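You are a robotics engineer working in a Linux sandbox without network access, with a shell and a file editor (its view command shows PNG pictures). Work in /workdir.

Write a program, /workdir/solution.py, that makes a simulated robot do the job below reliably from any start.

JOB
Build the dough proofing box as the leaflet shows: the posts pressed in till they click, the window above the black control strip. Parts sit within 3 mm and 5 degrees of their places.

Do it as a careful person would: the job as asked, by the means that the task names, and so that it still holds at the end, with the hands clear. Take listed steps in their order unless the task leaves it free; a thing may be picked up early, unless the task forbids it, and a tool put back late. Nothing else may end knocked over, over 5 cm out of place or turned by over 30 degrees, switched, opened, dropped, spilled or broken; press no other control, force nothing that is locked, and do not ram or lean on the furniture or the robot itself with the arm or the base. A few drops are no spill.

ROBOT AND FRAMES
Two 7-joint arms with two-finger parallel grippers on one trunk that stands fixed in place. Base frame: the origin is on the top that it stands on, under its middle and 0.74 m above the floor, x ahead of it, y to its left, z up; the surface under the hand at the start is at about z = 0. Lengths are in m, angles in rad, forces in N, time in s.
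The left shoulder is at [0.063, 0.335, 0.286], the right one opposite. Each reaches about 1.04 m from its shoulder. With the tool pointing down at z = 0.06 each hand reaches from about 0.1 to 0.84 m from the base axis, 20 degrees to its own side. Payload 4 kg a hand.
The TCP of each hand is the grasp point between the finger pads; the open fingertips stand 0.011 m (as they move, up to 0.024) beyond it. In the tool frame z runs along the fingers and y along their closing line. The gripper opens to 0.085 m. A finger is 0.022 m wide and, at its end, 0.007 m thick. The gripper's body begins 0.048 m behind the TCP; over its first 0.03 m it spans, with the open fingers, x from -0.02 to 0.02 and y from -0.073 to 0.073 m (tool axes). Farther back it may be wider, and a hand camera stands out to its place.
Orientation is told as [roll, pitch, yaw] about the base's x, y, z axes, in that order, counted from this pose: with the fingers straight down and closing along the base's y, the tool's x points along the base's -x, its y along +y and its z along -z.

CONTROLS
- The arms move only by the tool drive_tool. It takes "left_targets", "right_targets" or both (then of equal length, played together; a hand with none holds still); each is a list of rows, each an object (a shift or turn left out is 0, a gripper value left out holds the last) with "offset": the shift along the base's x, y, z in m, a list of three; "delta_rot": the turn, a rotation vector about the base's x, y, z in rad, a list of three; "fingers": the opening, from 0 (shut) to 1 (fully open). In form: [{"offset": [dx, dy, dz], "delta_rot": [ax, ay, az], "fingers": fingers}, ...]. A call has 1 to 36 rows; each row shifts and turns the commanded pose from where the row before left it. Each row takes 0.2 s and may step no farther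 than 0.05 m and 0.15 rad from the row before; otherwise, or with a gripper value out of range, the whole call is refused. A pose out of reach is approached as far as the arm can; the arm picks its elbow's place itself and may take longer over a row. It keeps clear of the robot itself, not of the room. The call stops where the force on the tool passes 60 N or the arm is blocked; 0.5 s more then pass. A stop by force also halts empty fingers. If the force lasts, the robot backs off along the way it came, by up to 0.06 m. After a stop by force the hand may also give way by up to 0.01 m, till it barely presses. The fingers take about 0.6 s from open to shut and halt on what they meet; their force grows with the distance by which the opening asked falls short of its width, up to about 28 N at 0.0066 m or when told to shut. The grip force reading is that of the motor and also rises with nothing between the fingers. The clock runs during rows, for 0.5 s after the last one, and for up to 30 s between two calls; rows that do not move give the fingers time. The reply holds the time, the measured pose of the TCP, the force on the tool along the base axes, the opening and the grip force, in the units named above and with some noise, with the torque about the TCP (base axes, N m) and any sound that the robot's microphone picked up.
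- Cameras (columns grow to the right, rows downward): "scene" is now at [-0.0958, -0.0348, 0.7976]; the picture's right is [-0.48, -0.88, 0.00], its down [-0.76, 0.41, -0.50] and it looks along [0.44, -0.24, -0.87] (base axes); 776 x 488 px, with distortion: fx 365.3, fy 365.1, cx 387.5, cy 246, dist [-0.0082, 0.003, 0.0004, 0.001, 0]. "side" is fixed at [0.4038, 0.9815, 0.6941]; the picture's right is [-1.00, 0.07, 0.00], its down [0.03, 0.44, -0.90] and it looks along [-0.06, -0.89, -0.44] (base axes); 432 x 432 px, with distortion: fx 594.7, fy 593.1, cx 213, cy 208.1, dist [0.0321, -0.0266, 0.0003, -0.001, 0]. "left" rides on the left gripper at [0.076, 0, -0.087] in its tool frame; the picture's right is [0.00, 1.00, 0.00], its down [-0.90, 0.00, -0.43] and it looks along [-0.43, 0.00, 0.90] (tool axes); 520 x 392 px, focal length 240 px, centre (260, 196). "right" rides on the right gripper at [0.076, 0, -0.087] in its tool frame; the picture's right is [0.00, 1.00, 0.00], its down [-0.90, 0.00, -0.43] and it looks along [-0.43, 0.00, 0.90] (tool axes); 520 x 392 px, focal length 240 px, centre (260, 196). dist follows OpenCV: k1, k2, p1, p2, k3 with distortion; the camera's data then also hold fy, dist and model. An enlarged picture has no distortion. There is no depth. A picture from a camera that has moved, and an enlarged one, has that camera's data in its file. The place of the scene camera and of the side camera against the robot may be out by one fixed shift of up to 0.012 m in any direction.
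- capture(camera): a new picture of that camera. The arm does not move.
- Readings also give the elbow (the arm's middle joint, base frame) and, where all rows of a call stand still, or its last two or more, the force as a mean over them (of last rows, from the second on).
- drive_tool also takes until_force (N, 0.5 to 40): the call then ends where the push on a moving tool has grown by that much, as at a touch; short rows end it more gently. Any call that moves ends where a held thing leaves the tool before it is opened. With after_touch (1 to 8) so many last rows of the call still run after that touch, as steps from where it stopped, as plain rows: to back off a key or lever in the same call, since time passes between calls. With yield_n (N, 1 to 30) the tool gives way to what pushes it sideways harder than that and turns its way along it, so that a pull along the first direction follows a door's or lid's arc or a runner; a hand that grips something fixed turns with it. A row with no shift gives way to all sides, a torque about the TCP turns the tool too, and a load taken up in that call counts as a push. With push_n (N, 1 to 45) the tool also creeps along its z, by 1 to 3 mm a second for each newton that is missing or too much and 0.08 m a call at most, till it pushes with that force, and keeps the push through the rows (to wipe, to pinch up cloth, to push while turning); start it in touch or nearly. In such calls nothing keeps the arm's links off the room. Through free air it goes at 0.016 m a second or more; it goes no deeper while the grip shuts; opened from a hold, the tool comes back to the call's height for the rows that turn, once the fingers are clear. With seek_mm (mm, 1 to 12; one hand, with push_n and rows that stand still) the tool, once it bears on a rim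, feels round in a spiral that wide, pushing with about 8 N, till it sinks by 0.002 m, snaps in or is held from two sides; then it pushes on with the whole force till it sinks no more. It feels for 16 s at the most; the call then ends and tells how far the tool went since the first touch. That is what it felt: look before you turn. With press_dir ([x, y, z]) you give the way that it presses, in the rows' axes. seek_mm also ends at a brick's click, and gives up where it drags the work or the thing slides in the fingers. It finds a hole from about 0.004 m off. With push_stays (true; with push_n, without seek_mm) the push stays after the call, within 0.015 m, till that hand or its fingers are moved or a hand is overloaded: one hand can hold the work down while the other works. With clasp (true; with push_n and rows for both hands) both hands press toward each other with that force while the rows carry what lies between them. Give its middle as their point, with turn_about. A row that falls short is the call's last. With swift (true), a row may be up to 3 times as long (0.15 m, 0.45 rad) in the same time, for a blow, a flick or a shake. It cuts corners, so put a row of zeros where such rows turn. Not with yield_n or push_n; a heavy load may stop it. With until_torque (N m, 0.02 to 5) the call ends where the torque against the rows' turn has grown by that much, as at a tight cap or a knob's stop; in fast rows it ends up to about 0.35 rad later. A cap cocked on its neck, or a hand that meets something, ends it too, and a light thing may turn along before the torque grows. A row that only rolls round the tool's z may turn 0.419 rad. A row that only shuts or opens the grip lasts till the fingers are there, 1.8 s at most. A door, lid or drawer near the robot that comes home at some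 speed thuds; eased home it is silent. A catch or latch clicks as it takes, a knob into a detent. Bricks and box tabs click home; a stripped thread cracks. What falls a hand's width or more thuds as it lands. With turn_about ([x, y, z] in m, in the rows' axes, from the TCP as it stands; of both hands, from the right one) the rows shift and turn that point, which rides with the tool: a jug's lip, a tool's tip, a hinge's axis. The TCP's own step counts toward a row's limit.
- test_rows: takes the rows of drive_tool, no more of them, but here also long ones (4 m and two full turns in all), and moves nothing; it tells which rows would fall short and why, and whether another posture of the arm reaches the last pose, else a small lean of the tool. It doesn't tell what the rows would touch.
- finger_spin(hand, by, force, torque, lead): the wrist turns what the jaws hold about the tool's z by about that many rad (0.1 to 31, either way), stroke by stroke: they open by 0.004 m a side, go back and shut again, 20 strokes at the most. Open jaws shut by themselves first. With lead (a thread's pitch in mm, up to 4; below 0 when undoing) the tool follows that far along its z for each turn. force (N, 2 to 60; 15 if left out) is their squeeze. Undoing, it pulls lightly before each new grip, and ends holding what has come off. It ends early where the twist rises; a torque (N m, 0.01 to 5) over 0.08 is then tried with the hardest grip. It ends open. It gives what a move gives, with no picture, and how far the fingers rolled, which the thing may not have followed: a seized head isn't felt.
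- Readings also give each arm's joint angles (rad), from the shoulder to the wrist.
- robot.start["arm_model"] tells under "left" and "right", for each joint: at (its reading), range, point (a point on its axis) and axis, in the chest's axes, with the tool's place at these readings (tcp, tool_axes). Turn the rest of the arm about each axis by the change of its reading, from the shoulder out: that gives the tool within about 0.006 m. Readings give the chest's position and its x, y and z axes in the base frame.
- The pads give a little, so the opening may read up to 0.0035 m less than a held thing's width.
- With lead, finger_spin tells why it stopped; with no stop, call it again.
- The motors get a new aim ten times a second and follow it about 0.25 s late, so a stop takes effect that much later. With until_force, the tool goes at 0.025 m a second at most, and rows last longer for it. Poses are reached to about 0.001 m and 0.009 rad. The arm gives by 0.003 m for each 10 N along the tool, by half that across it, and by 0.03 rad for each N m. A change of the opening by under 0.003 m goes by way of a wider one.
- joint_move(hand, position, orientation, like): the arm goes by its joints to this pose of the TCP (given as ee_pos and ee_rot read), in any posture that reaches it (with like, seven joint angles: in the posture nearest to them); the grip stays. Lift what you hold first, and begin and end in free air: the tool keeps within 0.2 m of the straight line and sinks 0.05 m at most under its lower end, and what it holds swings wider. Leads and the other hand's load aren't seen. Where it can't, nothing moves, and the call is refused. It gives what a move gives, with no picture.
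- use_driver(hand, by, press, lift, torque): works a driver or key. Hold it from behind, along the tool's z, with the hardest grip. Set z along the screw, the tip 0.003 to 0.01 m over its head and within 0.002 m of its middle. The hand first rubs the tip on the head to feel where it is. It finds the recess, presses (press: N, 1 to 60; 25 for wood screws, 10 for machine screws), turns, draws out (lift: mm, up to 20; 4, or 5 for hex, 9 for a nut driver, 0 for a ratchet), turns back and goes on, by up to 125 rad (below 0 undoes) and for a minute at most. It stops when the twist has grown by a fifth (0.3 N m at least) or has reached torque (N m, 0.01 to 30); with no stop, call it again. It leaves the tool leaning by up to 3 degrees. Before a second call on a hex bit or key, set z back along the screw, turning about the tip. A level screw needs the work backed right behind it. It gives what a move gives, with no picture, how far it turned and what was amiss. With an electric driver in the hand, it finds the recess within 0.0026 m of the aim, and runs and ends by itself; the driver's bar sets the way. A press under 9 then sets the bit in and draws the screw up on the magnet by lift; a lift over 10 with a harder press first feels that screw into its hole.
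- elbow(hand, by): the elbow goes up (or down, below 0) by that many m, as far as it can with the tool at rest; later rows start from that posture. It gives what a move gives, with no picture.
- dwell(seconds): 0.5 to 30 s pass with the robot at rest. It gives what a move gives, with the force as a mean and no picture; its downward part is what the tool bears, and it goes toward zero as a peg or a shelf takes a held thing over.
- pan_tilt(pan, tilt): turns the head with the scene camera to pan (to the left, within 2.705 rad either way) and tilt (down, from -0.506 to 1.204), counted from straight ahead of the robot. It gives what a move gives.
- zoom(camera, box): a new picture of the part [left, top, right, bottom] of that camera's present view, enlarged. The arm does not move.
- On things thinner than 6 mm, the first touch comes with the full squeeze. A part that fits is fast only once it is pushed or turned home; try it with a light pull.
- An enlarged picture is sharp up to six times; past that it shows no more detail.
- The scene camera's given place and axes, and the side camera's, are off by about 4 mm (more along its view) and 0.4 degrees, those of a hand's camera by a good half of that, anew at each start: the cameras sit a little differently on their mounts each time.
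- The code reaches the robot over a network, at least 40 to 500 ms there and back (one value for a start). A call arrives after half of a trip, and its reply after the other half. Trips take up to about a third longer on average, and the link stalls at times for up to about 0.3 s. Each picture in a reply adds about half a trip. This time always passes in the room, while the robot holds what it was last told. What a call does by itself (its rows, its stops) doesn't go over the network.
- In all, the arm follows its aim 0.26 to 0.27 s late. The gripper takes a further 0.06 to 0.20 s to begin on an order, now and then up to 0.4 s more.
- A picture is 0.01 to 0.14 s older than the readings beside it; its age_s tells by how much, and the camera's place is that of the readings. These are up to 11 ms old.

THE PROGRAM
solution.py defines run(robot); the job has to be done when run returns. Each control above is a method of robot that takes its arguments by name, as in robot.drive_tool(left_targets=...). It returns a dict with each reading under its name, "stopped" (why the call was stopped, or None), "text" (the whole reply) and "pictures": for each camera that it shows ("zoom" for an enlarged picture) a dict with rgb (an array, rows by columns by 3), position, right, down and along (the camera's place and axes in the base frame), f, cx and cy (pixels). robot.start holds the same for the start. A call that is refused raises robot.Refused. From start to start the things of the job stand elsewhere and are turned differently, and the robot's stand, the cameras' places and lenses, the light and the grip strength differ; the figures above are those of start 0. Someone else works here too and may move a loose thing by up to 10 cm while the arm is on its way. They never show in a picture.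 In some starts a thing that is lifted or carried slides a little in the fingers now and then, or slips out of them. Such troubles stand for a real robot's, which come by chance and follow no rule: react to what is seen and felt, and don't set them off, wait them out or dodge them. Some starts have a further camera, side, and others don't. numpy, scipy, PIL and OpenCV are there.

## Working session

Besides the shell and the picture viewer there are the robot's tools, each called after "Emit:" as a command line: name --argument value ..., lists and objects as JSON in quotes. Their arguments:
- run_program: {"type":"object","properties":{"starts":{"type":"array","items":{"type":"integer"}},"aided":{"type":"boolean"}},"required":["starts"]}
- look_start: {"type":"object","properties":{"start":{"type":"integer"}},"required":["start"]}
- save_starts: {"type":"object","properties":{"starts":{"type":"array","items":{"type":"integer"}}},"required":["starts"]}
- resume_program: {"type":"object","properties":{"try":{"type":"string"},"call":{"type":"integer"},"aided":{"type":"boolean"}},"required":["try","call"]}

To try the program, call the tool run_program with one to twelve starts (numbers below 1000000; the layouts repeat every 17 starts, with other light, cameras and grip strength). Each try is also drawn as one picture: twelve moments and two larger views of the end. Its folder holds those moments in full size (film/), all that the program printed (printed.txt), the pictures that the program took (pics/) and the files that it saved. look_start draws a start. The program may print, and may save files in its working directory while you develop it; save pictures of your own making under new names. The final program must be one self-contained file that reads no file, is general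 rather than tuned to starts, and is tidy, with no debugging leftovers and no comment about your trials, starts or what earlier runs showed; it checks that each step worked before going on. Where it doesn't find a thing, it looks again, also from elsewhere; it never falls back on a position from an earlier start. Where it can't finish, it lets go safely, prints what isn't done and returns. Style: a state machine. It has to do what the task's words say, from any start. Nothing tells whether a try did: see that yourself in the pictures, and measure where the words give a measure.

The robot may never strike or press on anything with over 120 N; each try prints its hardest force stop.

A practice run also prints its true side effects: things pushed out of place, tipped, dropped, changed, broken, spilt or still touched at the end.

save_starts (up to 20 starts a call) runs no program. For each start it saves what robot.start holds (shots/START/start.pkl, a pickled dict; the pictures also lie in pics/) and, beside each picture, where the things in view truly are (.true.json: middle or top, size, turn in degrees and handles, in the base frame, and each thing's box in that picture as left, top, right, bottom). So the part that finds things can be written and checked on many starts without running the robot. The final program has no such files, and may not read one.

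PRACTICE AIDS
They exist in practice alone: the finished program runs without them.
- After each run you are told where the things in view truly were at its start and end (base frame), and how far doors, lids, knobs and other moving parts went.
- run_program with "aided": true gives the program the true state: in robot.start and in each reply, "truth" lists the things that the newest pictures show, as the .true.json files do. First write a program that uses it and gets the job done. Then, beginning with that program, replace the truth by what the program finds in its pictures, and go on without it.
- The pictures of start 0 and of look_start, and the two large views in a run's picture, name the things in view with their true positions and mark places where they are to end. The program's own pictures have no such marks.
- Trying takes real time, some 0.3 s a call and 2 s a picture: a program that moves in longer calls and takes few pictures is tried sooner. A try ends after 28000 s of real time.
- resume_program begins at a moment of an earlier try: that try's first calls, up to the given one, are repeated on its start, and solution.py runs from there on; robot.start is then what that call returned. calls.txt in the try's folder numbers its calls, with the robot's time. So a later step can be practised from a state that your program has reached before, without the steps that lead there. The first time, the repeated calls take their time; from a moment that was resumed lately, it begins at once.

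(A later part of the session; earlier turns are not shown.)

```bash
cd /workdir; wc -l src/*; cat build.sh; cat src/1_geometry.py src/2_vision.py
```

```text
  132 src/1_geometry.py
  251 src/2_vision.py
  263 src/3_things.py
  302 src/4_arm.py
  181 src/5_world.py
  440 src/6_builder.py
  116 src/debug.py
 1685 total
#!/bin/bash
# build.sh [clean | extra.py [state.pk]]
cd /workdir; cat src/[1-9]_*.py > solution.py
if [ "$1" != clean ]; then cat src/debug.py >> solution.py
  for a in "$@"; do case $a in *.py) cat $a >> solution.py;; *.pk) echo "RESUME = '$(base64 -w0 $a)'" >> solution.py;; esac; done
fi
python3 -c "import solution" && wc -l solution.py
"""Builds the dough proofing box in the leaflet's order.

Pan, rack, four posts, back panel, two side panels, window, lid. A state machine
(class Builder) takes each part through find, grip, carry, align, seat, release
and check. Poses are 4x4 matrices. A part's frame has its origin under its middle
and x along its long side; a hand's frame has x toward its camera and z up its wrist.
"""
import contextlib
import itertools
from collections import namedtuple
from dataclasses import dataclass

import cv2
import numpy as np
from scipy.optimize import least_squares
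from scipy.spatial.transform import Rotation

# ---------------------------------------------------------------- geometry


def wrap(angle, period=2 * np.pi):
    return (angle + period / 2) % period - period / 2


def unit(vectors):
    return vectors / np.maximum(np.linalg.norm(vectors, axis=-1, keepdims=True), 1e-12)


def frame(x=0.0, y=0.0, z=0.0, yaw=0.0, pitch=0.0, roll=0.0):
    """The pose, or array of poses, with this place and heading, then tilted by the rotation vector (roll, pitch, 0)."""
    x, y, z, yaw, pitch, roll = np.broadcast_arrays(x, y, z, yaw, pitch, roll)
    half = np.hypot(pitch, roll) / 2
    a, b, w = roll * np.sinc(half / np.pi) / 2, pitch * np.sinc(half / np.pi) / 2, np.cos(half)
    first, second = np.array([1 - 2 * b * b, 2 * a * b, 2 * w * b]), np.array([2 * a * b, 1 - 2 * a * a, -2 * w * a])
    cos, sin, zero = np.cos(yaw), np.sin(yaw), np.zeros(x.shape)
    rows = [[*(cos * first - sin * second), x], [*(sin * first + cos * second), y],
            [-2 * w * b, 2 * w * a, 2 * w * w - 1, z], [zero, zero, zero, zero + 1]]
    return np.moveaxis(np.array(rows, float), (0, 1), (-2, -1))


def station(pose):
    """The inverse of frame: x, y, z, yaw, pitch and roll of a pose or of an array of poses."""
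    scale = 1 / np.maximum(np.sinc(tilt(pose) / np.pi), 1e-9)
    yaw = np.arctan2(pose[..., 1, 0] - pose[..., 0, 1], pose[..., 0, 0] + pose[..., 1, 1])
    return np.stack([*np.moveaxis(pose[..., :3, 3], -1, 0), yaw, -pose[..., 2, 0] * scale, pose[..., 2, 1] * scale], -1)


def posed(stations):
    return frame(*np.moveaxis(stations, -1, 0))


def tilt(pose):
    """The angle between a pose's z axis and the vertical."""
    return np.arccos(np.clip(pose[..., 2, 2], -1, 1))


def rigid(shift, turn=(0, 0, 0)):
    """The pose with this shift and rotation vector."""
    pose = np.eye(4)
    pose[:3, :3] = cv2.Rodrigues(np.array(turn, float))[0]
    pose[:3, 3] = shift
    return pose


def inverse(pose):
    return np.linalg.inv(pose)


def apply(pose, points):
    """The points as moved by a pose; by an array of poses, one set of points for each."""
    shift = pose[:3, 3] if pose.ndim == 2 else pose[..., None, :3, 3]
    return np.asarray(points) @ pose[..., :3, :3].swapaxes(-1, -2) + shift


def raised(pose, height):
    return frame(z=height) @ pose


def gap(pose, other):
    """The distance between two poses and the angle between them."""
    turn = Rotation.from_matrix(pose[:3, :3] @ other[:3, :3].T).magnitude()
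    return np.linalg.norm(pose[:3, 3] - other[:3, 3]), turn


def grid(*axes):
    """Every combination of the values given for each column."""
    columns = np.meshgrid(*[np.atleast_1d(axis) for axis in axes], indexing="ij")
    return np.stack(columns, -1).reshape(-1, len(axes)).astype(float)


def spread(half, count):
    return np.linspace(-half, half, count)


def both(value):
    return [-value, value]


Box = namedtuple("Box", "pose half rounding", defaults=[0.0])


def block(pose, size, pad=0.0):
    """The box of this size that stands on the pose's origin."""
    return Box(pose @ frame(z=size[2] / 2), np.array(size) / 2 + pad)


def padded(box, pad):
    return Box(box.pose, box.half + pad, box.rounding + pad)


def shell(box, spacing):
    """Points over the faces of a box."""
    points = grid(*[spread(half, 2 + int(2 * half / spacing)) for half in box.half])
    return apply(box.pose, points[(np.abs(points) > box.half - 1e-9).any(1)])


def beads(boxes, spacing):
    """Balls of no radius over the faces of the boxes."""
    return np.pad(np.concatenate([shell(box, spacing) for box in boxes] or [np.zeros((0, 3))]), ((0, 0), (0, 1)))


def distance(box, points):
    """How far the points are outside a box; negative inside it."""
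    excess = np.abs(apply(inverse(box.pose), points)) - box.half + box.rounding
    return np.linalg.norm(np.maximum(excess, 0), axis=-1) + np.minimum(excess.max(-1), 0) - box.rounding


def room_left(boxes, balls, poses):
    """How near the balls (x, y, z, radius) come to the boxes when they ride on each of the poses."""
    centres = apply(poses, balls[:, :3])
    return np.min([(distance(box, centres) - balls[:, 3]).min(-1) for box in boxes], 0)


# ---------------------------------------------------------------- pictures

# Colour weights. On log colours they give contrasts that shade and exposure leave alone.
COOL = (-1, 0, 1)
WARM = (1, 0, -1)
GREEN = (-1, 1, 0)
YELLOW = (0, 1, -1)
LIGHT = (0, 1, 0)
BLUE = (0, 0, 1)

# One feature of a thing: its inner points exceed its outer points by `contrast` in `tint`.
# Where several points are stacked in one's place, the lowest value among them counts.
Cue = namedtuple("Cue", "tint contrast inner outer")
# Points on a thing's edges, with the direction along each edge, its outward side, the radius
# of its rounding and the tint in which the inside exceeds the outside (zero: any change).
Edges = namedtuple("Edges", "point along outward radius tint")


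class View:
    """A picture, its camera, and a mask of the places in it that are hidden."""

    def __init__(self, shot, mount):
        self.rgb = np.asarray(shot["rgb"], np.float32)
        self.focal = float(shot["f"])
        self.centre = np.array([shot["cx"], shot["cy"]], float)
        if shot.get("dist") is not None:
            ideal = np.array([[self.focal, 0, shot["cx"]], [0, self.focal, shot["cy"]], [0, 0, 1]])
            lens = ideal.copy()
            lens[1, 1] = shot["fy"]
            self.rgb = cv2.undistort(self.rgb, lens, np.array(shot["dist"], float), None, ideal)
        axes = np.array([shot["right"], shot["down"], shot["along"]], float).T
        self.nominal = rigid(shot["position"], Rotation.from_matrix(axes).as_rotvec())
        self.hidden = np.zeros(self.rgb.shape[:2], np.uint8)
        self.remount(mount)

    def remount(self, mount):
        """Corrects the camera's pose by a shift and a turn in its own axes."""
        pose = self.nominal @ rigid(mount[:3], mount[3:])
        self.eye, self.to_camera = pose[:3, 3], inverse(pose)

    def project(self, points):
        local = apply(self.to_camera, points)
        return local[..., :2] / np.maximum(local[..., 2:], 1e-3) * self.focal + self.centre

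    def scale(self, points):
        """Pixels per metre at the points."""
        return self.focal / np.maximum(apply(self.to_camera, points)[..., 2], 1e-3)

    def hide(self, boxes):
        for box in boxes:
            points = shell(box, 0.02)
            points = points[apply(self.to_camera, points)[:, 2] > 0.005]
            if len(points) > 2:
                pixels = np.clip(self.project(points), -30000, 30000).astype(np.int32)
                cv2.fillConvexPoly(self.hidden, cv2.convexHull(pixels), 1)
        return self

    def without(self, boxes):
        """A copy in which the boxes are hidden too."""
        other = View.__new__(View)
        other.__dict__.update(self.__dict__, hidden=self.hidden.copy())
        return other.hide(boxes)

    def layer(self, tint, blur):
        """The log-colour picture in one tint, not a number where hidden."""
        image = np.log(self.rgb + 8) @ np.array(tint, np.float32)
        image = cv2.GaussianBlur(image, (0, 0), max(blur, 0.5))
        image[self.hidden > 0] = np.nan
        return image


def sample(image, pixels):
    """The image at the pixels, not a number outside it."""
    flat = (pixels.reshape(-1, 2) - 0.5).astype(np.float32)
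    rows = np.concatenate([flat, np.zeros((-len(flat) % 1024, 2), np.float32)]).reshape(-1, 1024, 2)
    values = cv2.remap(image, np.clip(rows, -9, 9999), None, cv2.INTER_LINEAR, borderValue=(np.nan,) * 3)
    return values.reshape(-1, *image.shape[2:])[:len(flat)].reshape(pixels.shape[:-1] + image.shape[2:])


def match(view, cues, layers, places, unseen, stride=1):
    """How well the cues fit, from below 0 to 1, at each place (x, y, z, yaw)."""
    turn, shift = view.to_camera[:3, :3].astype(np.float32), view.to_camera[:3, 3].astype(np.float32)
    places = places.astype(np.float32)
    origin = (places[:, :3] @ turn.T + shift)[:, None]
    cos, sin = np.cos(places[:, 3:]), np.sin(places[:, 3:])
    axes = np.stack([cos * turn[:, 0] + sin * turn[:, 1], cos * turn[:, 1] - sin * turn[:, 0],
                     np.broadcast_to(turn[:, 2], (len(places), 3))], 1)

    def look_up(image, points):
        points = points[::stride].astype(np.float32)
        local = origin + points.reshape(-1, 3) @ axes
        pixels = local[..., :2] * (view.focal / np.maximum(local[..., 2:], 1e-3)) + view.centre.astype(np.float32)
        return sample(image, pixels).reshape(len(places), len(points), -1).min(-1)

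    scores = []
    for cue in cues:
        image = layers[cue.tint]
        step = (look_up(image, cue.inner) - look_up(image, cue.outer)) / cue.contrast
        scores.append(np.where(np.isnan(step), unseen, np.clip(step, -0.5, 1)).mean(1))
    return (np.mean(scores, 0) + np.min(scores, 0)) / 2


def search(view, model, places, step, turn, unseen=0.3, rounds=2):
    """The best pose and its score, among the places (x, y, z, yaw) and close around the best of them.

    model(margin) gives the cues with their points that far from the thing's edges.
    step and turn tell how far the places lie apart.
    """
    scale = np.median(view.scale(places[::1 + len(places) // 500, :3]))
    for remaining in range(rounds, -1, -1):
        cues = model(max(step, 1.5 / scale))
        layers = {tint: view.layer(tint, 0.35 * step * scale) for tint in {cue.tint for cue in cues}}
        if len(places) > 5000:
            rough = np.concatenate([match(view, cues, layers, part, unseen, stride=5)
                                    for part in np.array_split(places, 1 + len(places) // 20000)])
            places = places[np.argsort(-rough)[:4000]]
        scores = match(view, cues, layers, places, unseen)
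        if not remaining:
            break
        step, turn = step / 2, turn / 2
        nearby = grid(spread(2 * step, 5), spread(2 * step, 5), 0, spread(2 * turn, 5))
        places = (places[np.argsort(-scores)[:16], None] + nearby).reshape(-1, 4)
    return frame(*places[np.argmax(scores)]), float(scores.max())


def stacked(points, shifts):
    return points[:, None] + np.array(shifts, float)


def outline(half_x, half_y, heights, margin, count=7):
    """Pairs of points just inside and just outside a block that spans these heights."""
    def ring(offset):
        return stacked(np.concatenate([grid(spread(0.8 * half_x, count), both(half_y + offset), 0),
                                       grid(both(half_x + offset), spread(0.75 * half_y, count - 2), 0)]),
                       grid(0, 0, heights))
    return ring(-margin), ring(margin)


def edge(start, end, outward, tint=(0, 0, 0), radius=0.0, spacing=0.005):
    start, end = np.array(start, float), np.array(end, float)
    count = max(2, int(np.linalg.norm(end - start) / spacing))
    points = start + np.outer((np.arange(count) + 0.5) / count, end - start)
    return Edges(points, *[np.tile(np.array(value, float), (count, 1))
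                           for value in (unit(end - start), outward, [radius], tint)])


def silhouette(low, high, eye, tint, trim=0.002, radius=0.0, spacing=0.005, keep=lambda outward: True):
    """The edges that outline the box from low to high, as the eye sees it."""
    bounds = np.array([low, high], float)
    facing = np.array([eye < bounds[0], eye > bounds[1]])
    edges = []
    for axis, first, second in itertools.product(range(3), (0, 1), (0, 1)):
        across = [(axis + 1) % 3, (axis + 2) % 3]
        outward = np.zeros(3)
        outward[across] = 2 * first - 1, 2 * second - 1
        if facing[first, across[0]] != facing[second, across[1]] and keep(outward):
            ends = bounds + np.outer([trim, -trim], np.eye(3)[axis])
            ends[:, across] = bounds[[first, second], across] - radius * outward[across]
            if ends[1, axis] > ends[0, axis]:
                edges.append(edge(*ends, outward, tint, radius, spacing))
    return edges


def moved(model, offset):
    """The edge model of a part that lies at this offset."""
    turn = offset[:3, :3].T
    return lambda eye: [line._replace(point=apply(offset, line.point), along=line.along @ turn, outward=line.outward @ turn)
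                        for line in model(apply(inverse(offset), eye))]


def joined(*models):
    return lambda eye: [line for model in models for line in model(eye)]


def screened(points, eye, boxes):
    """Which of the points the boxes screen from the eye."""
    hit = np.zeros(len(points), bool)
    for box in boxes:
        start, end = apply(inverse(box.pose), points), apply(inverse(box.pose), eye)
        bounds = (np.array([-box.half, box.half])[:, None] - start) / (end - start + 1e-12)
        hit |= np.maximum(bounds.min(0).max(1), 0) < np.minimum(bounds.max(0).min(1), 1)
    return hit


def trace(view, model, pose, reach, screens):
    """Finds a thing's edges within reach of where its pose puts them.

    Gives the edge points in the thing's frame, the pixels found for them, the edges' normals
    in the picture, and how many points were in view.
    """
    eye = apply(inverse(pose), view.eye)
    edges = Edges(*map(np.concatenate, zip(*model(eye))))
    side = unit(np.cross(edges.along, edges.point - eye))
    side *= np.sign((side * edges.outward).sum(1, keepdims=True))
    local = edges.point + edges.radius * side
    points = apply(pose, local)
    pixels = view.project(points)
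    along = unit(view.project(apply(pose, local + 1e-4 * edges.along)) - pixels)
    normal = along[:, ::-1] * [1, -1]
    normal *= np.sign((normal * (view.project(apply(pose, local + 1e-4 * side)) - pixels)).sum(1, keepdims=True))

    span = np.clip(reach * view.scale(points), 2, 40)[:, None]
    offsets = np.arange(-np.ceil(span.max()) - 2, np.ceil(span.max()) + 2.1, 0.5)
    probes = (pixels[:, None, None] + offsets[:, None] * normal[:, None, None]
              + spread(2.5, 5)[:, None, None] * along[:, None, None])
    profile = sample(np.where(view.hidden[..., None] > 0, np.float32(np.nan), view.rgb), probes).mean(1)
    change, offsets = profile[:, :-4] - profile[:, 4:], offsets[2:-2]
    level = (profile[:, :-4] + profile[:, 4:]).mean(-1) / 2 + 40
    strength = np.where(edges.tint.any(1, keepdims=True), (change * edges.tint[:, None]).sum(-1),
                        np.linalg.norm(change, axis=-1) / 1.7)
    visible = ~np.isnan(strength[:, np.abs(offsets) <= 2]).any(1) & ~screened(points, view.eye, screens)
    strength, level = np.nan_to_num(strength), np.nan_to_num(level, nan=1)
    peaks = (strength >= np.roll(strength, 1, 1)) & (strength >= np.roll(strength, -1, 1)) & (np.abs(offsets) <= span)
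    merit = np.where(peaks, np.minimum(strength / level, 0.4), 0) * (1 - 0.6 * (offsets / span) ** 2)
    best = merit.argmax(1)
    rows = np.arange(len(best))
    weight = np.maximum(strength - 0.5 * strength[rows, best, None], 0) * (np.abs(offsets - offsets[best, None]) <= 2)
    found = pixels + normal * ((weight @ offsets) / np.maximum(weight.sum(1), 1e-6))[:, None]
    good = visible & (merit[rows, best] > 0.035)
    return local[good], found[good], normal[good], int(visible.sum())


Fit = namedtuple("Fit", "pose values support count")
POINTS_ALIKE = 6    # neighbouring edge points share their errors, so about this many count as one


def fit(views, model, pose_of, prior, reaches, screens=()):
    """Adjusts the values that pose_of(values, view) turns into a pose till the model's edges lie on the pictures'.

    prior tells how far each value is expected to be from zero. support is the share
    of the edge points in view that were met; count is their number.
    """
    prior = np.array(prior, float)
    values = np.zeros(len(prior))
    for reach in reaches:
        traces = [trace(view, model, pose_of(values, view), reach, screens) for view in views]
        scales = [view.scale(apply(pose_of(values, view), local)) for view, (local, *_) in zip(views, traces)]

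        def misses(trial):
            return np.concatenate([((view.project(apply(pose_of(trial, view), local)) - found) * normal).sum(1) / scale
                                   for view, (local, found, normal, _), scale in zip(views, traces, scales)])

        def cost(trial):
            error = misses(trial) / (reach / 4)
            return np.concatenate([np.sign(error) * np.sqrt(np.log1p(error ** 2) / POINTS_ALIKE), trial / prior])

        values = least_squares(cost, values, x_scale=prior, max_nfev=20).x
    count = int((np.abs(misses(values)) < reaches[-1] / 2).sum())
    return Fit(pose_of(values, views[0]), values, count / max(1, sum(t[3] for t in traces)), count)
```

```bash
cd /workdir; cat src/3_things.py src/4_arm.py
```

```text
# ---------------------------------------------------------------- the things, and how they look

BASE_SIZE = (0.2242, 0.1742, 0.039)
BASE_TOP = 0.034
SOCKET_X, SOCKET_Y, SOCKET_HALF, SOCKET_FLOOR = 0.095, 0.070, 0.0103, 0.014
STRIP_HALF, STRIP_Y = 0.0745, -0.0795
POST_SIZE, POST_CORE = (0.0197, 0.0197, 0.135), 0.0043
POST_TOP = SOCKET_FLOOR + POST_SIZE[2]
PANEL_HEIGHT, PANEL_THICKNESS, LONG_PANEL, SHORT_PANEL = 0.1145, 0.004, 0.179, 0.129
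PAN_SIZE, PAN_ROUNDING = (0.095, 0.056, 0.016), 0.009
RACK_SIZE = (0.152, 0.106, 0.030)
SLATS, SLAT_HALF, SLAT_FOOT = (-0.047, -0.0157, 0.0157, 0.047), 0.006, 0.021
LID_SIZE = (0.223, 0.173, 0.038)
LID_PLUG, LID_TOP = 0.008, 0.0108
POST_STAND_SIZE = (0.21, 0.0593, 0.026)
PANEL_STAND_SIZE = (0.14, 0.164, 0.03)
SLOT_FLOOR, RIB_SIZE = 0.008, (0.104, 0.018, 0.03)
POST_SLOTS = (-0.0825, -0.0275, 0.0275, 0.0825)
PANEL_SLOTS = (-0.063, -0.021, 0.021, 0.063)
LEAFLET_WIDTH, LEAFLET_LENGTH, LEAFLET_SLOPE = 0.42, 0.3, 1.085
TABLE_DEPTH = 0.8
SIDES = np.array([(1, 0, 0), (-1, 0, 0), (0, 1, 0), (0, -1, 0)])


def table_cues(margin):
    """The table's right, back and front edges, counted from its back right corner."""
    right = grid(np.linspace(-0.76, -0.04, 20), 0, 0)
    back = grid(0, np.linspace(0.04, 1.3, 25), 0)
    front = back - [TABLE_DEPTH, 0, 0]
    return [Cue(WARM, 0.2, points + np.multiply(inward, margin), points - np.multiply(inward, margin))
            for points, inward in ((right, (0, 1, 0)), (back, (-1, 0, 0)), (front, (1, 0, 0)))]


def leaflet_board(pose):
    """The frame of a leaflet's sloping board: x across it, y up it."""
    return pose @ rigid((0, 0, 0), (LEAFLET_SLOPE, 0, 0))


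def leaflet_cues(margin):
    board = leaflet_board(np.eye(4))

    def foot(offset):
        return apply(board, grid(spread(0.19, 12), -offset, 0))

    def sides(offset, low, high):
        return apply(board, grid(both(LEAFLET_WIDTH / 2 + offset), np.linspace(low, high, 6), 0))

    def head(offset):
        return apply(board, grid(spread(0.19, 8), LEAFLET_LENGTH + offset, 0))

    return [Cue(COOL, 0.35, foot(-margin), foot(margin)),
            Cue(BLUE, 0.4, sides(-margin, 0.015, 0.13), sides(margin, 0.015, 0.13)),
            Cue(BLUE, 0.15, np.concatenate([sides(-margin, 0.15, 0.28), head(-margin)]),
                np.concatenate([sides(margin, 0.15, 0.28), head(margin)]))]


def base_cues(margin):
    sockets = grid(both(SOCKET_X), both(SOCKET_Y), BASE_TOP)
    beside = np.concatenate([sockets * [1, 0.6, 1], sockets * [0.65, 1, 1]])
    return [Cue(COOL, 0.35, *outline(BASE_SIZE[0] / 2, BASE_SIZE[1] / 2, (0, BASE_TOP), margin)),
            Cue(LIGHT, 0.35, beside, np.tile(sockets, (2, 1)))]


def corner_cues(margin):
    """The four posts on the base, and the rack between them."""
    posts = grid(both(SOCKET_X), both(SOCKET_Y), np.linspace(0.06, POST_TOP, 5))
    slats = grid(spread(0.05, 5), SLATS[1:3], BASE_TOP + RACK_SIZE[2])
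    return [Cue(GREEN, 0.15, posts, stacked(posts, grid(spread(0.025, 3), spread(0.025, 3), 0))),
            Cue(GREEN, 0.15, posts, np.tile(slats, (2, 1)))]


def strip_cues(margin):
    strip = grid(spread(0.06, 9), (STRIP_Y - BASE_SIZE[1] / 2) / 2, BASE_TOP)
    return [Cue(LIGHT, 1.0, strip * [1, -1, 1], strip)]


def lid_cues(margin):
    around = grid(both(0.035), both(0.035), LID_TOP)
    knob = grid(both(0.005), both(0.005), LID_SIZE[2] - 0.004)
    return [Cue(COOL, 0.35, *outline(LID_SIZE[0] / 2, LID_SIZE[1] / 2, LID_TOP, margin)),
            Cue(GREEN, 0.25, knob, around)]


def pan_cues(margin):
    inner, outer = outline(PAN_SIZE[0] / 2, PAN_SIZE[1] / 2, (0.004, PAN_SIZE[2]), margin)
    return [Cue(COOL, 0.35, inner[side], outer[side]) for side in (slice(0, 14, 2), slice(1, 14, 2), slice(14, 24))]


def rack_cues(margin):
    along, top = spread(0.05, 5), RACK_SIZE[2]
    slats = grid(along, SLATS, top)
    ends = grid(both(1), SLATS, 1)
    half = RACK_SIZE[0] / 2
    return [Cue(LIGHT, 0.35, slats, slats + [0, 0.0157, 0]), Cue(LIGHT, 0.35, slats, slats - [0, 0.0157, 0]),
            Cue(LIGHT, 0.35, ends * [half - margin, 1, top], stacked(ends * [half + margin, 1, top], grid(0, 0, (0, -top)))),
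            Cue(YELLOW, 0.06, slats, slats * [1, 0, 0] + np.sign(slats) * [0, 0.09, 0])]


def post_stand_cues(slots):
    """The stand with posts in these slots."""
    def model(margin):
        posts = grid(slots, 0, np.linspace(0.04, 0.135, 6))
        half = np.array(POST_STAND_SIZE) / 2
        return [Cue(GREEN, 0.35, posts, stacked(posts, [(0.0275, 0, 0), (-0.0275, 0, 0), (0, 0.03, 0), (0, -0.03, 0)])),
                Cue(LIGHT, 0.25, *outline(half[0], half[1], POST_STAND_SIZE[2], margin))]
    return model


def panel_stand_cues(panels):
    """The stand with white panels, given as (slot, length), in it."""
    def model(margin):
        top = SLOT_FLOOR + PANEL_HEIGHT
        cues = [Cue(LIGHT, 0.15, *outline(PANEL_STAND_SIZE[0] / 2, PANEL_STAND_SIZE[1] / 2, SLOT_FLOOR, margin))]
        for slot, length in panels:
            rim = grid(spread(length / 2 - margin, 8), slot, top)
            face = grid(both(length / 2 - margin), slot, np.linspace(0.07, top - 0.005, 3))
            cues.append(Cue(BLUE, 0.15, np.concatenate([rim, rim, face]),
                            np.concatenate([rim + [0, 0.013, 0], rim - [0, 0.013, 0],
                                            face + np.sign(face) * [2 * margin, 0, 0]])))
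        return cues
    return model


def upper(outward):
    return outward[2] > 0


def top_edges(size, tint, trim=0.004, radius=0.0):
    """The upper edges that outline a block of this size."""
    high = np.array(size) * [0.5, 0.5, 1]
    return lambda eye: silhouette(high * [-1, -1, 0], high, eye, tint, trim, radius, keep=upper)


def base_edges(eye):
    """The base's upper outline, the black strip's inner edge and the near rims of the sockets."""
    high = np.array([BASE_SIZE[0] / 2, BASE_SIZE[1] / 2, BASE_TOP])
    edges = silhouette(high * [-1, -1, 0], high, eye, BLUE, 0.006, 0.003, keep=lambda out: out[2] > 0 and out[1] >= 0)
    edges.append(edge((-0.07, STRIP_Y, BASE_TOP), (0.07, STRIP_Y, BASE_TOP), (0, -1, 0), LIGHT))
    for socket in grid(both(SOCKET_X), both(SOCKET_Y), BASE_TOP):
        for side in SIDES:
            if (eye - socket) @ side > SOCKET_HALF:
                middle, along = socket + SOCKET_HALF * side, 0.008 * np.cross(side, (0, 0, 1))
                edges.append(edge(middle - along, middle + along, -side, LIGHT, spacing=0.003))
    return edges


def rack_edges(eye):
    half, top = RACK_SIZE[0] / 2, RACK_SIZE[2]
    return [line for y in SLATS
            for line in silhouette((-half, y - SLAT_HALF, SLAT_FOOT), (half, y + SLAT_HALF, top), eye,
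                                   (0.7, 0.5, -1.2), spacing=0.0027, keep=lambda out: out[2] > 0 or out[1] == 0)]


def post_edges(eye, buried=0.0):
    """A post's sides, the corner blocks and the core at its top, and its foot unless that is buried."""
    half, top, tint = POST_SIZE[0] / 2, POST_SIZE[2], (-1, 0, 0)
    edges = silhouette((-half, -half, buried), (half, half, top), eye, tint, spacing=0.004, keep=lambda out: out[2] == 0)
    for side in SIDES:
        along, up = np.cross(side, (0, 0, 1)), np.array([0, 0, top])
        spans = [(half * side + up, *span) for span in ((-0.009, -0.0055), (0.0055, 0.009)) if eye @ side < half]
        spans += [(POST_CORE * side + up, -0.003, 0.003)] * bool(eye @ side < -0.02)
        spans += [(0.0094 * side, -0.008, 0.008)] * bool(eye @ side > 0.02 and not buried)
        edges += [edge(middle + first * along, middle + last * along, side, tint, spacing=0.001) for middle, first, last in spans]
    return edges


def pan_edges(eye):
    """The pan's rounded rim: its outer edge, or its inner one where the eye sees the wall from outside."""
    straight = np.array([*(np.array(PAN_SIZE[:2]) / 2 - PAN_ROUNDING), 0])
    edges = []
    for angle in np.radians(np.arange(0, 360, 30)):
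        side, along = np.round(frame(yaw=angle)[:3, :2].T, 6)
        middle = straight * np.sign(side) + PAN_ROUNDING * side + [0, 0, PAN_SIZE[2] - 0.0003]
        inner = (eye - middle) @ side > 0
        middle -= 0.0012 * inner * side
        reach = along * (0.002 if along[:2].all() else np.abs(along) @ straight)
        edges.append(edge(middle - reach, middle + reach, side, (0, -inner.astype(int), 0), spacing=0.003))
    return edges


def lid_edges(eye):
    high = np.array([LID_SIZE[0] / 2, LID_SIZE[1] / 2, LID_TOP])
    return silhouette((-high[0], -high[1], LID_PLUG), high, eye, BLUE, 0.004)


def panel_edges(length):
    """A panel's outline and the two ends of its top."""
    high = np.array([length / 2, PANEL_THICKNESS / 2, PANEL_HEIGHT])
    ends = [edge(high * [side, -0.3, 1], high * [side, 0.3, 1], (side, 0, 0), spacing=0.0001) for side in both(1)]
    return lambda eye: ends + silhouette(high * [-1, -1, 0], high, eye, (0, 0, 0), trim=0.005, spacing=0.003)


@dataclass(frozen=True, eq=False)
class Kind:
    """How a kind of part is gripped and seated. Heights are those of the part's foot."""
    size: tuple
    edges: object
    grip_height: float          # of the TCP above the foot
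    width: float                # opening that holds it
    gape: float                 # opening that passes over it
    headings: int               # evenly spaced turns of the hand that can grip it
    symmetry: int               # evenly spaced turns at which it fits its seat
    offsets: tuple              # where along it the fingers may grip
    look_height: float          # how far above the grip the hand stands to see it whole
    entry: float                # height over the table at which it starts to enter its seat
    slack: float                # how far above its seat a touch may stop it once it has entered
    push: float                 # the force that takes it over the lead-in of its seat

    @property
    def turns(self):
        return np.arange(self.symmetry) * 2 * np.pi / self.symmetry


PAN = Kind(PAN_SIZE, pan_edges, 0.022, 0.056, 0.078, 2, 2, (0, -0.02, 0.02), 0.12, 0.039, 0.012, 4)
RACK = Kind(RACK_SIZE, rack_edges, 0.039, 0.0435, 0.050, 2, 2, (0, -0.02, 0.02), 0.15, 0.039, 0.008, 4)
POST = Kind(POST_SIZE, post_edges, 0.125, 0.02, 0.04, 4, 4, (0,), 0.12, BASE_TOP, 0.013, 9)
LONG, SHORT = (Kind((length, PANEL_THICKNESS, PANEL_HEIGHT), panel_edges(length), 0.106, PANEL_THICKNESS, 0.032,
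                    2, 2, (0, -0.015, 0.015), 0.13, POST_TOP, 0.02, 6) for length in (LONG_PANEL, SHORT_PANEL))
LID = Kind(LID_SIZE, lid_edges, 0.040, 0.029, 0.064, 12, 2, (0,), 0.2, POST_TOP, 0.004, 5)
PANELS = (LONG, SHORT)
LID_SEAT = POST_TOP - LID_PLUG


@dataclass(eq=False)
class Part:
    """A part lies at `offset` in the frame of its `holder`: itself, a stand, the base or a hand."""
    name: str
    kind: Kind
    seats: list
    holder: str
    offset: np.ndarray
    tries: int = 0

    def __post_init__(self):
        self.home = (self.holder, self.offset)


def solid(kind, pose):
    """The boxes that closely enclose a part."""
    sizes = [(*LID_SIZE[:2], LID_TOP), (LID.width, LID.width, LID_SIZE[2])] if kind is LID else [kind.size]
    return [block(pose, size) for size in sizes]


def parts_in_order():
    """The parts in the order of the leaflet's steps, each with the seats that suit it in the base's frame."""
    def loose(name, kind, height):
        return Part(name, kind, [frame(z=height)], name, np.eye(4))

    def panel(name, kind, slot, *seats):
        return Part(name, kind, [frame(x, y, BASE_TOP, yaw) for x, y, yaw in seats],
                    "panel stand", frame(0, PANEL_SLOTS[slot], SLOT_FLOOR))

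    sockets = list(frame(*grid(both(SOCKET_X), both(SOCKET_Y), SOCKET_FLOOR).T))
    sides = [(x, 0, np.pi / 2) for x in both(SOCKET_X)]
    return [loose("pan", PAN, BASE_TOP), loose("rack", RACK, BASE_TOP),
            *[Part(f"post {number}", POST, sockets, "post stand", frame(x, 0, SLOT_FLOOR))
              for number, x in enumerate(POST_SLOTS[::-1], 1)],
            panel("back panel", LONG, 3, (0, SOCKET_Y, 0)),
            panel("side panel 1", SHORT, 2, *sides), panel("side panel 2", SHORT, 1, *sides),
            panel("window", LONG, 0, (0, -SOCKET_Y, 0)),
            loose("lid", LID, LID_SEAT)]


# ---------------------------------------------------------------- the robot's shape

TOOL_TO_HAND = np.diag([1.0, -1.0, -1.0])
FULL_OPENING = 0.085
CAMERA = np.array([0.0757, 0, 0.087])
MAST = [Box(frame(0.02, 0, 0.05), np.array([0.07, 0.045, 0.06])),
        Box(frame(-0.06, 0, 0.45, 0, -0.15), np.array([0.05, 0.035, 0.4]))]


def rod(start, end, radius):
    """The rounded box around the line from start to end."""
    z = unit(end - start)
    x = unit(np.cross(z, np.eye(3)[np.argmin(np.abs(z))]))
    pose = np.eye(4)
    pose[:3] = np.column_stack([x, np.cross(z, x), z, (start + end) / 2])
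    return Box(pose, np.array([radius, radius, np.linalg.norm(end - start) / 2 + radius]), radius)


def hand_boxes(pose, opening):
    """The gripper's fingers, links and palm, and its camera last."""
    boxes = []
    for side in both(1):
        pad = side * (opening / 2 + 0.005)
        boxes.append(Box(pose @ frame(0, pad, 0.002), np.array([0.012, 0.006, 0.026])))
        boxes.append(Box(pose @ frame(0, pad + side * 0.008, 0.03), np.array([0.021, 0.012, 0.022])))
        boxes.append(Box(pose @ frame(0, side * (opening / 4 + 0.036), 0.055), np.array([0.021, 0.022, 0.028])))
    boxes.append(Box(pose @ frame(0, 0, 0.1), np.array([0.033, 0.045, 0.042])))
    boxes.append(Box(pose @ frame(0.07, 0, 0.12), np.array([0.04, 0.045, 0.05])))
    return boxes


class Chain:
    """An arm's kinematics, for many sets of joint angles at once."""

    def __init__(self, model, chest):
        self.rest = np.array(model["at"])
        self.range = np.array(model["range"])
        self.axes = unit(np.array(model["axis"]) @ chest[:3, :3].T)
        self.points = apply(chest, model["point"])
        self.hand = np.eye(4)
        self.hand[:3, :3] = Rotation.from_matrix(np.array(model["tool_axes"]).T).as_matrix() @ TOOL_TO_HAND
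        self.hand[:3, 3] = model["tcp"]
        self.hand = chest @ self.hand
        self.cross = np.cross(np.eye(3), self.axes[:, None])

    def forward(self, angles):
        """The hand's poses, and a point and the axis of each joint."""
        pose = np.tile(np.eye(4), (len(angles), 1, 1))
        points, axes = [], []
        for change, point, axis, cross in zip((angles - self.rest).T[:, :, None, None], self.points, self.axes, self.cross):
            points.append(pose[:, :3, :3] @ point + pose[:, :3, 3])
            axes.append(pose[:, :3, :3] @ axis)
            joint = np.tile(np.eye(4), (len(angles), 1, 1))
            joint[:, :3, :3] += np.sin(change) * cross + (1 - np.cos(change)) * (cross @ cross)
            joint[:, :3, 3] = point - joint[:, :3, :3] @ point
            pose = pose @ joint
        return pose @ self.hand, np.stack(points, 1), np.stack(axes, 1)

    def follow(self, angles, paths, swivel=True):
        """Follows paths of stations with the least joint motion, as the arm's own control does.

        Gives the joint angles and the joints' points along each path, and its worst miss.
        """
        targets = posed(paths)
        angles = np.broadcast_to(angles, (len(paths), 7))
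        hand, points, axes = self.forward(angles)
        trail, worst = [], np.zeros(len(paths))

        def error(target):
            turn = np.cross(hand[:, :3, :3], target[:, :3, :3], axis=1).sum(2) / 2
            return np.concatenate([target[:, :3, 3] - hand[:, :3, 3], turn], 1)

        for target in np.moveaxis(targets, 1, 0):
            for _ in range(2):
                jacobian = np.concatenate([np.cross(axes, hand[:, None, :3, 3] - points), axes], 2)
                jacobian[:, 2] *= swivel
                normal = jacobian.transpose(0, 2, 1) @ jacobian + 1e-4 * np.eye(6)
                change = (jacobian @ np.linalg.solve(normal, error(target)[..., None]))[..., 0]
                angles = np.clip(angles + np.clip(change, -0.5, 0.5), *self.range.T)
                hand, points, axes = self.forward(angles)
            worst = np.maximum(worst, np.linalg.norm(error(target) * [1, 1, 1, 0.2, 0.2, 0.2], axis=1))
            trail.append((angles, points))
        return *(np.stack(values, 1) for values in zip(*trail)), worst

    def upright(self, stations):
        """The joint angles that reach each station with the elbow straight up and the wrist least twisted."""
        azimuth = np.arctan2(*(stations[:, :2] - self.points[0, :2]).T[::-1])
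        angles = np.tile([0, 0.3, 0, 1.7, 0, np.pi - 2, 0], (len(stations), 1))
        angles[:, 0] = azimuth * np.sign(self.axes[0, 2])
        start, end = station(self.forward(angles)[0]), stations.copy()
        end[:, 3] = start[:, 3] + wrap(end[:, 3] - start[:, 3])
        return self.follow(angles, between(start, end, 12), swivel=False)[0][:, -1]

    def strain(self, angles):
        """A cost that grows as joints near their limits along each path."""
        low = (angles - self.range[:, 0]) / [0.5, 0.3, 0.5, 0.55, 0.5, 0.3, 0.5]
        high = (self.range[:, 1] - angles) / [0.5, 0.3, 0.5, 0.17, 0.5, 0.3, 0.5]
        room = np.minimum(low, high).min(1)
        return np.where(room.min(1) < 0.15, np.inf, 5 * (np.maximum(1 - room, 0) ** 2).sum(1))

    def boxes(self, angles):
        """The column, upper arm, forearm and wrist."""
        hand, points, _ = (value[0] for value in self.forward(np.array([angles])))
        ends = [points[0] * [1, 1, 0], points[1], points[3], points[5], apply(hand, [0, 0, 0.17])]
        return [rod(start, end, 0.05) for start, end in zip(ends, ends[1:])]


# Balls (x, y, z, radius) that enclose a hand, in its frame: behind the fingers, and roughly as a whole.
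PALM_BALLS = np.array([(0, 0, 0.072, 0.024), (0, 0, 0.1, 0.045), (0.085, 0, 0.1, 0.03), (0, 0, 0.165, 0.047),
                       (0.05, -0.022, 0.155, 0.028), (0.05, 0.022, 0.155, 0.028), (0, 0, 0.24, 0.048)])
HAND_BALLS = np.concatenate([grid(0, both(0.035), -0.003, 0.018), grid(0, both(0.047), 0.05, 0.028), PALM_BALLS[1:]])


def finger_length(opening):
    """How far the fingertips stand beyond the TCP."""
    return 0.024 - 0.013 * (opening / FULL_OPENING) ** 2


def hand_balls(opening):
    """Balls that closely enclose a hand whose fingers stand this far apart."""
    pad, tip = opening / 2, -finger_length(opening)
    return np.concatenate([grid(spread(0.0075, 3), both(pad + 0.0037), (tip + 0.0037, tip + 0.011), 0.0037),
                           grid(both(0.005), both(pad + 0.007), (tip + 0.02, tip + 0.032), 0.007),
                           grid(both(0.008), both(pad + 0.013), tip + 0.05, 0.013),
                           grid(0, both(pad / 2 + 0.031), 0.06, 0.022), PALM_BALLS])


ROW_STEP, ROW_TURN, MOST_ROWS = 0.044, 0.14, 36
LIFTS = (0, 0.025, 0.05, 0.09, 0.13, 0.17, 0.22)


class Trouble(Exception):
    """A step can't be carried out."""


def rows_needed(start, end):
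    """How many full rows lie between two stations."""
    change = end - start
    turn = np.abs(change[..., 3]) + np.linalg.norm(change[..., 4:], axis=-1)
    return np.maximum(np.linalg.norm(change[..., :3], axis=-1) / ROW_STEP, turn / ROW_TURN)


def between(start, end, count):
    """Evenly spaced stations after each start, up to its end."""
    return start[..., None, :] + (end - start)[..., None, :] * np.linspace(0, 1, count + 1)[1:, None]


def eased(leg, pace):
    """Stations along a leg, one a row, that speed up from its start and slow down to its end."""
    marks = np.concatenate([[0], np.cumsum(rows_needed(leg[:-1], leg[1:]))]) / pace
    count = int(np.ceil(marks[-1] + 2)) if marks[-1] > 0.6 else 1
    speed = np.minimum(np.minimum(np.arange(1, count + 1), np.arange(count, 0, -1)) / 3, 1)
    return np.column_stack([np.interp(np.cumsum(speed) / speed.sum() * marks[-1], marks, column) for column in leg.T])


class Link:
    """The robot's controls, its latest readings and the sounds it has heard."""

    def __init__(self, robot):
        self.robot, self.readings, self.sounds = robot, robot.start, ""

    def call(self, control, **arguments):
        try:
            reply = getattr(self.robot, control)(**arguments)
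        except self.robot.Refused as refusal:
            raise Trouble(f"{control} was refused: {refusal}") from refusal
        if "left_ee_pos" in reply:
            self.readings = reply
        self.sounds += f" {reply.get('heard', '')}"
        return reply


class Arm:
    """One arm: its readings, the cost of its postures and its moves. A station is (x, y, z, yaw, pitch, roll)."""

    def __init__(self, link, side):
        self.link, self.side = link, side
        self.outward = 1 if side == "left" else -1
        chest = np.eye(4)
        chest[:3] = np.column_stack([*link.readings["chest axes"], link.readings["chest position"]])
        self.chain = Chain(link.readings["arm_model"][side], chest)
        self.shoulder = self.chain.points[0, :2]

    def reading(self, name):
        return self.link.readings[f"{self.side}_{name}"]

    @property
    def pose(self):
        return rigid(self.reading("ee_pos"), Rotation.from_euler("xyz", self.reading("ee_rot")).as_rotvec()) @ frame(yaw=np.pi)

    @property
    def angles(self):
        return np.array(self.reading("joint angles"))

    def links(self):
        return self.chain.boxes(self.angles)

    def gripper(self):
        return hand_boxes(self.pose, self.reading("opening"))

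    def body(self):
        """The arm and its hand, with the margin that the robot keeps between its arms."""
        return [padded(box, 0.017) for box in self.links() + self.gripper()[-4:]]

    def clearance(self, paths, joints, boxes, load=HAND_BALLS[:0]):
        """How close the arm, and the balls of its load, come to the boxes along each path."""
        balls = np.concatenate([HAND_BALLS, load])
        elbow, wrist = joints[:, :, 3:4], joints[:, :, 5:6]
        forearm = elbow + (wrist - elbow) * np.linspace(0, 1, 4)[:, None]
        centres = np.concatenate([apply(posed(paths), balls[:, :3]), forearm], 2).reshape(len(paths), -1, 3)
        radii = np.tile(np.concatenate([balls[:, 3], [0.06, 0.05, 0.05, 0.055]]), paths.shape[1])
        return np.min([(distance(box, centres) - radii).min(1) for box in boxes], 0)

    def rate(self, stations, boxes, rise):
        """The cost of coming down on each station from that far above; infinite where the arm can't."""
        high = stations + [0, 0, rise, 0, 0, 0]
        paths = np.concatenate([high[:, None], between(high, stations, 4)], 1)
        angles, joints, miss = self.chain.follow(self.chain.upright(high), paths)
        room = self.clearance(paths, joints, boxes)
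        cost = self.chain.strain(angles) + 6 * np.maximum(1 - room / 0.04, 0) ** 2 + 0.1 * angles[:, -1, 6] ** 2
        return np.where((miss > 0.003) | (room < 0), np.inf, cost)

    def relax(self, boxes):
        """Brings an elbow that has drifted to the side back up, if the joints' way there is clear."""
        goal = self.chain.upright(station(self.pose)[None])
        hands, joints, _ = self.chain.forward(between(self.angles, goal[0], 8))
        drifted = abs(self.angles[2]) > 0.45 and np.isfinite(self.chain.strain(goal[None])[0])
        if drifted and self.clearance(station(hands)[None], joints[None], boxes)[0] > 0.02:
            with contextlib.suppress(Trouble):
                self.link.call("joint_move", hand=self.side, position=self.reading("ee_pos"),
                               orientation=self.reading("ee_rot"), like=goal[0].tolist())

    def route(self, goal, fixed, loose, load, lowest):
        """Three legs to the goal: up, round the shoulder and down, clear of the fixed and over the loose boxes."""
        ends = np.array([station(self.pose), goal])
        radial = ends[:, :2] - self.shoulder
        polar = np.column_stack([np.linalg.norm(radial, axis=1), np.arctan2(radial[:, 1], radial[:, 0]), ends[:, 2:]])
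        turn = wrap(goal[3] - ends[0, 3])
        hump = np.sin(np.linspace(0, np.pi, 21))
        best = (np.inf, None)
        for bulges in ((0,), (-0.24, -0.16, -0.08, 0.08, 0.16)):
            options = grid((turn, turn - np.copysign(2 * np.pi, turn)), lowest + np.array(LIFTS), bulges)
            tops = np.tile(polar, (len(options), 1, 1))
            tops[:, :, 2] = np.maximum(tops[:, :, 2], options[:, 1:2])
            tops[:, 1, 3] = ends[0, 3] + options[:, 0]
            sweep = np.concatenate([tops[:, :1], between(tops[:, 0], tops[:, 1], 20)], 1)
            radius, azimuth = sweep[..., 0] + options[:, 2:] * hump, sweep[..., 1]
            sweep[..., :2] = self.shoulder + radius[..., None] * np.stack([np.cos(azimuth), np.sin(azimuth)], -1)
            last = sweep[:, -1].copy()
            last[:, 2] = goal[2]
            paths = np.concatenate([between(ends[0], sweep[:, 0], 4), sweep[:, 1:], between(sweep[:, -1], last, 4)], 1)
            angles, joints, miss = self.chain.follow(self.angles, paths)
            level = slice(3, 24)
            room = np.minimum(self.clearance(paths, joints, fixed),
                              self.clearance(paths[:, level], joints[:, level], fixed + loose, load))
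            penalty = 40 * np.maximum(1 - room / 0.03, 0) ** 2 + 2 * np.minimum(self.chain.strain(angles), 20)
            penalty += 8 * np.maximum(np.abs(angles[:, -1, 2]) - 0.8, 0)
            cost = np.where((miss > 0.01) | (room < -0.01), np.inf,
                            penalty + 2 * angles[:, -1, 6] ** 2 + rows_needed(paths[:, :-1], paths[:, 1:]).sum(1))
            index = np.argmin(cost)
            if cost[index] < best[0]:
                best = (cost[index], [sweep[index, :1], sweep[index, 1:], last[index, None]])
                if penalty[index] < 2:
                    break
        if best[1] is None:
            raise Trouble(f"the {self.side} arm has no clear way")
        return best[1]

    def drive(self, legs, pace=1.0, fingers=None, **options):
        """Moves along legs of stations, counted from the measured pose. Gives why it stopped, or None."""
        poses, last = [self.pose], station(self.pose)
        for leg in legs:
            leg = np.vstack([last, leg])
            leg[:, 3] = np.unwrap(leg[:, 3])
            if rows_needed(leg[:-1], leg[1:]).sum() > 0.02 or len(legs) == 1:
                poses += list(posed(eased(leg, pace)))
                last = leg[-1]
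        rows = [{"offset": (new[:3, 3] - old[:3, 3]).tolist(),
                 "delta_rot": Rotation.from_matrix(new[:3, :3] @ old[:3, :3].T).as_rotvec().tolist()}
                for old, new in zip(poses, poses[1:] + poses[-1:])]
        if fingers is not None:
            rows[0]["fingers"] = min(fingers / FULL_OPENING, 1.0)
        for first in range(0, len(rows), MOST_ROWS):
            reply = self.link.call("drive_tool", **{f"{self.side}_targets": rows[first:first + MOST_ROWS]}, **options)
            if reply["stopped"]:
                return reply["stopped"]
        return None

    def move(self, pose, **options):
        return self.drive([station(pose)], **options)

    def settle(self, pose):
        """Takes out what the play in the joints has left between the hand and this pose."""
        for _ in range(3):
            shift, turn = gap(self.pose, pose)
            if (shift < 0.0004 and turn < 0.003) or self.move(pose):
                break

    def set_fingers(self, opening):
        self.link.call("drive_tool", **{f"{self.side}_targets": [{"fingers": min(opening / FULL_OPENING, 1.0)}]})
```

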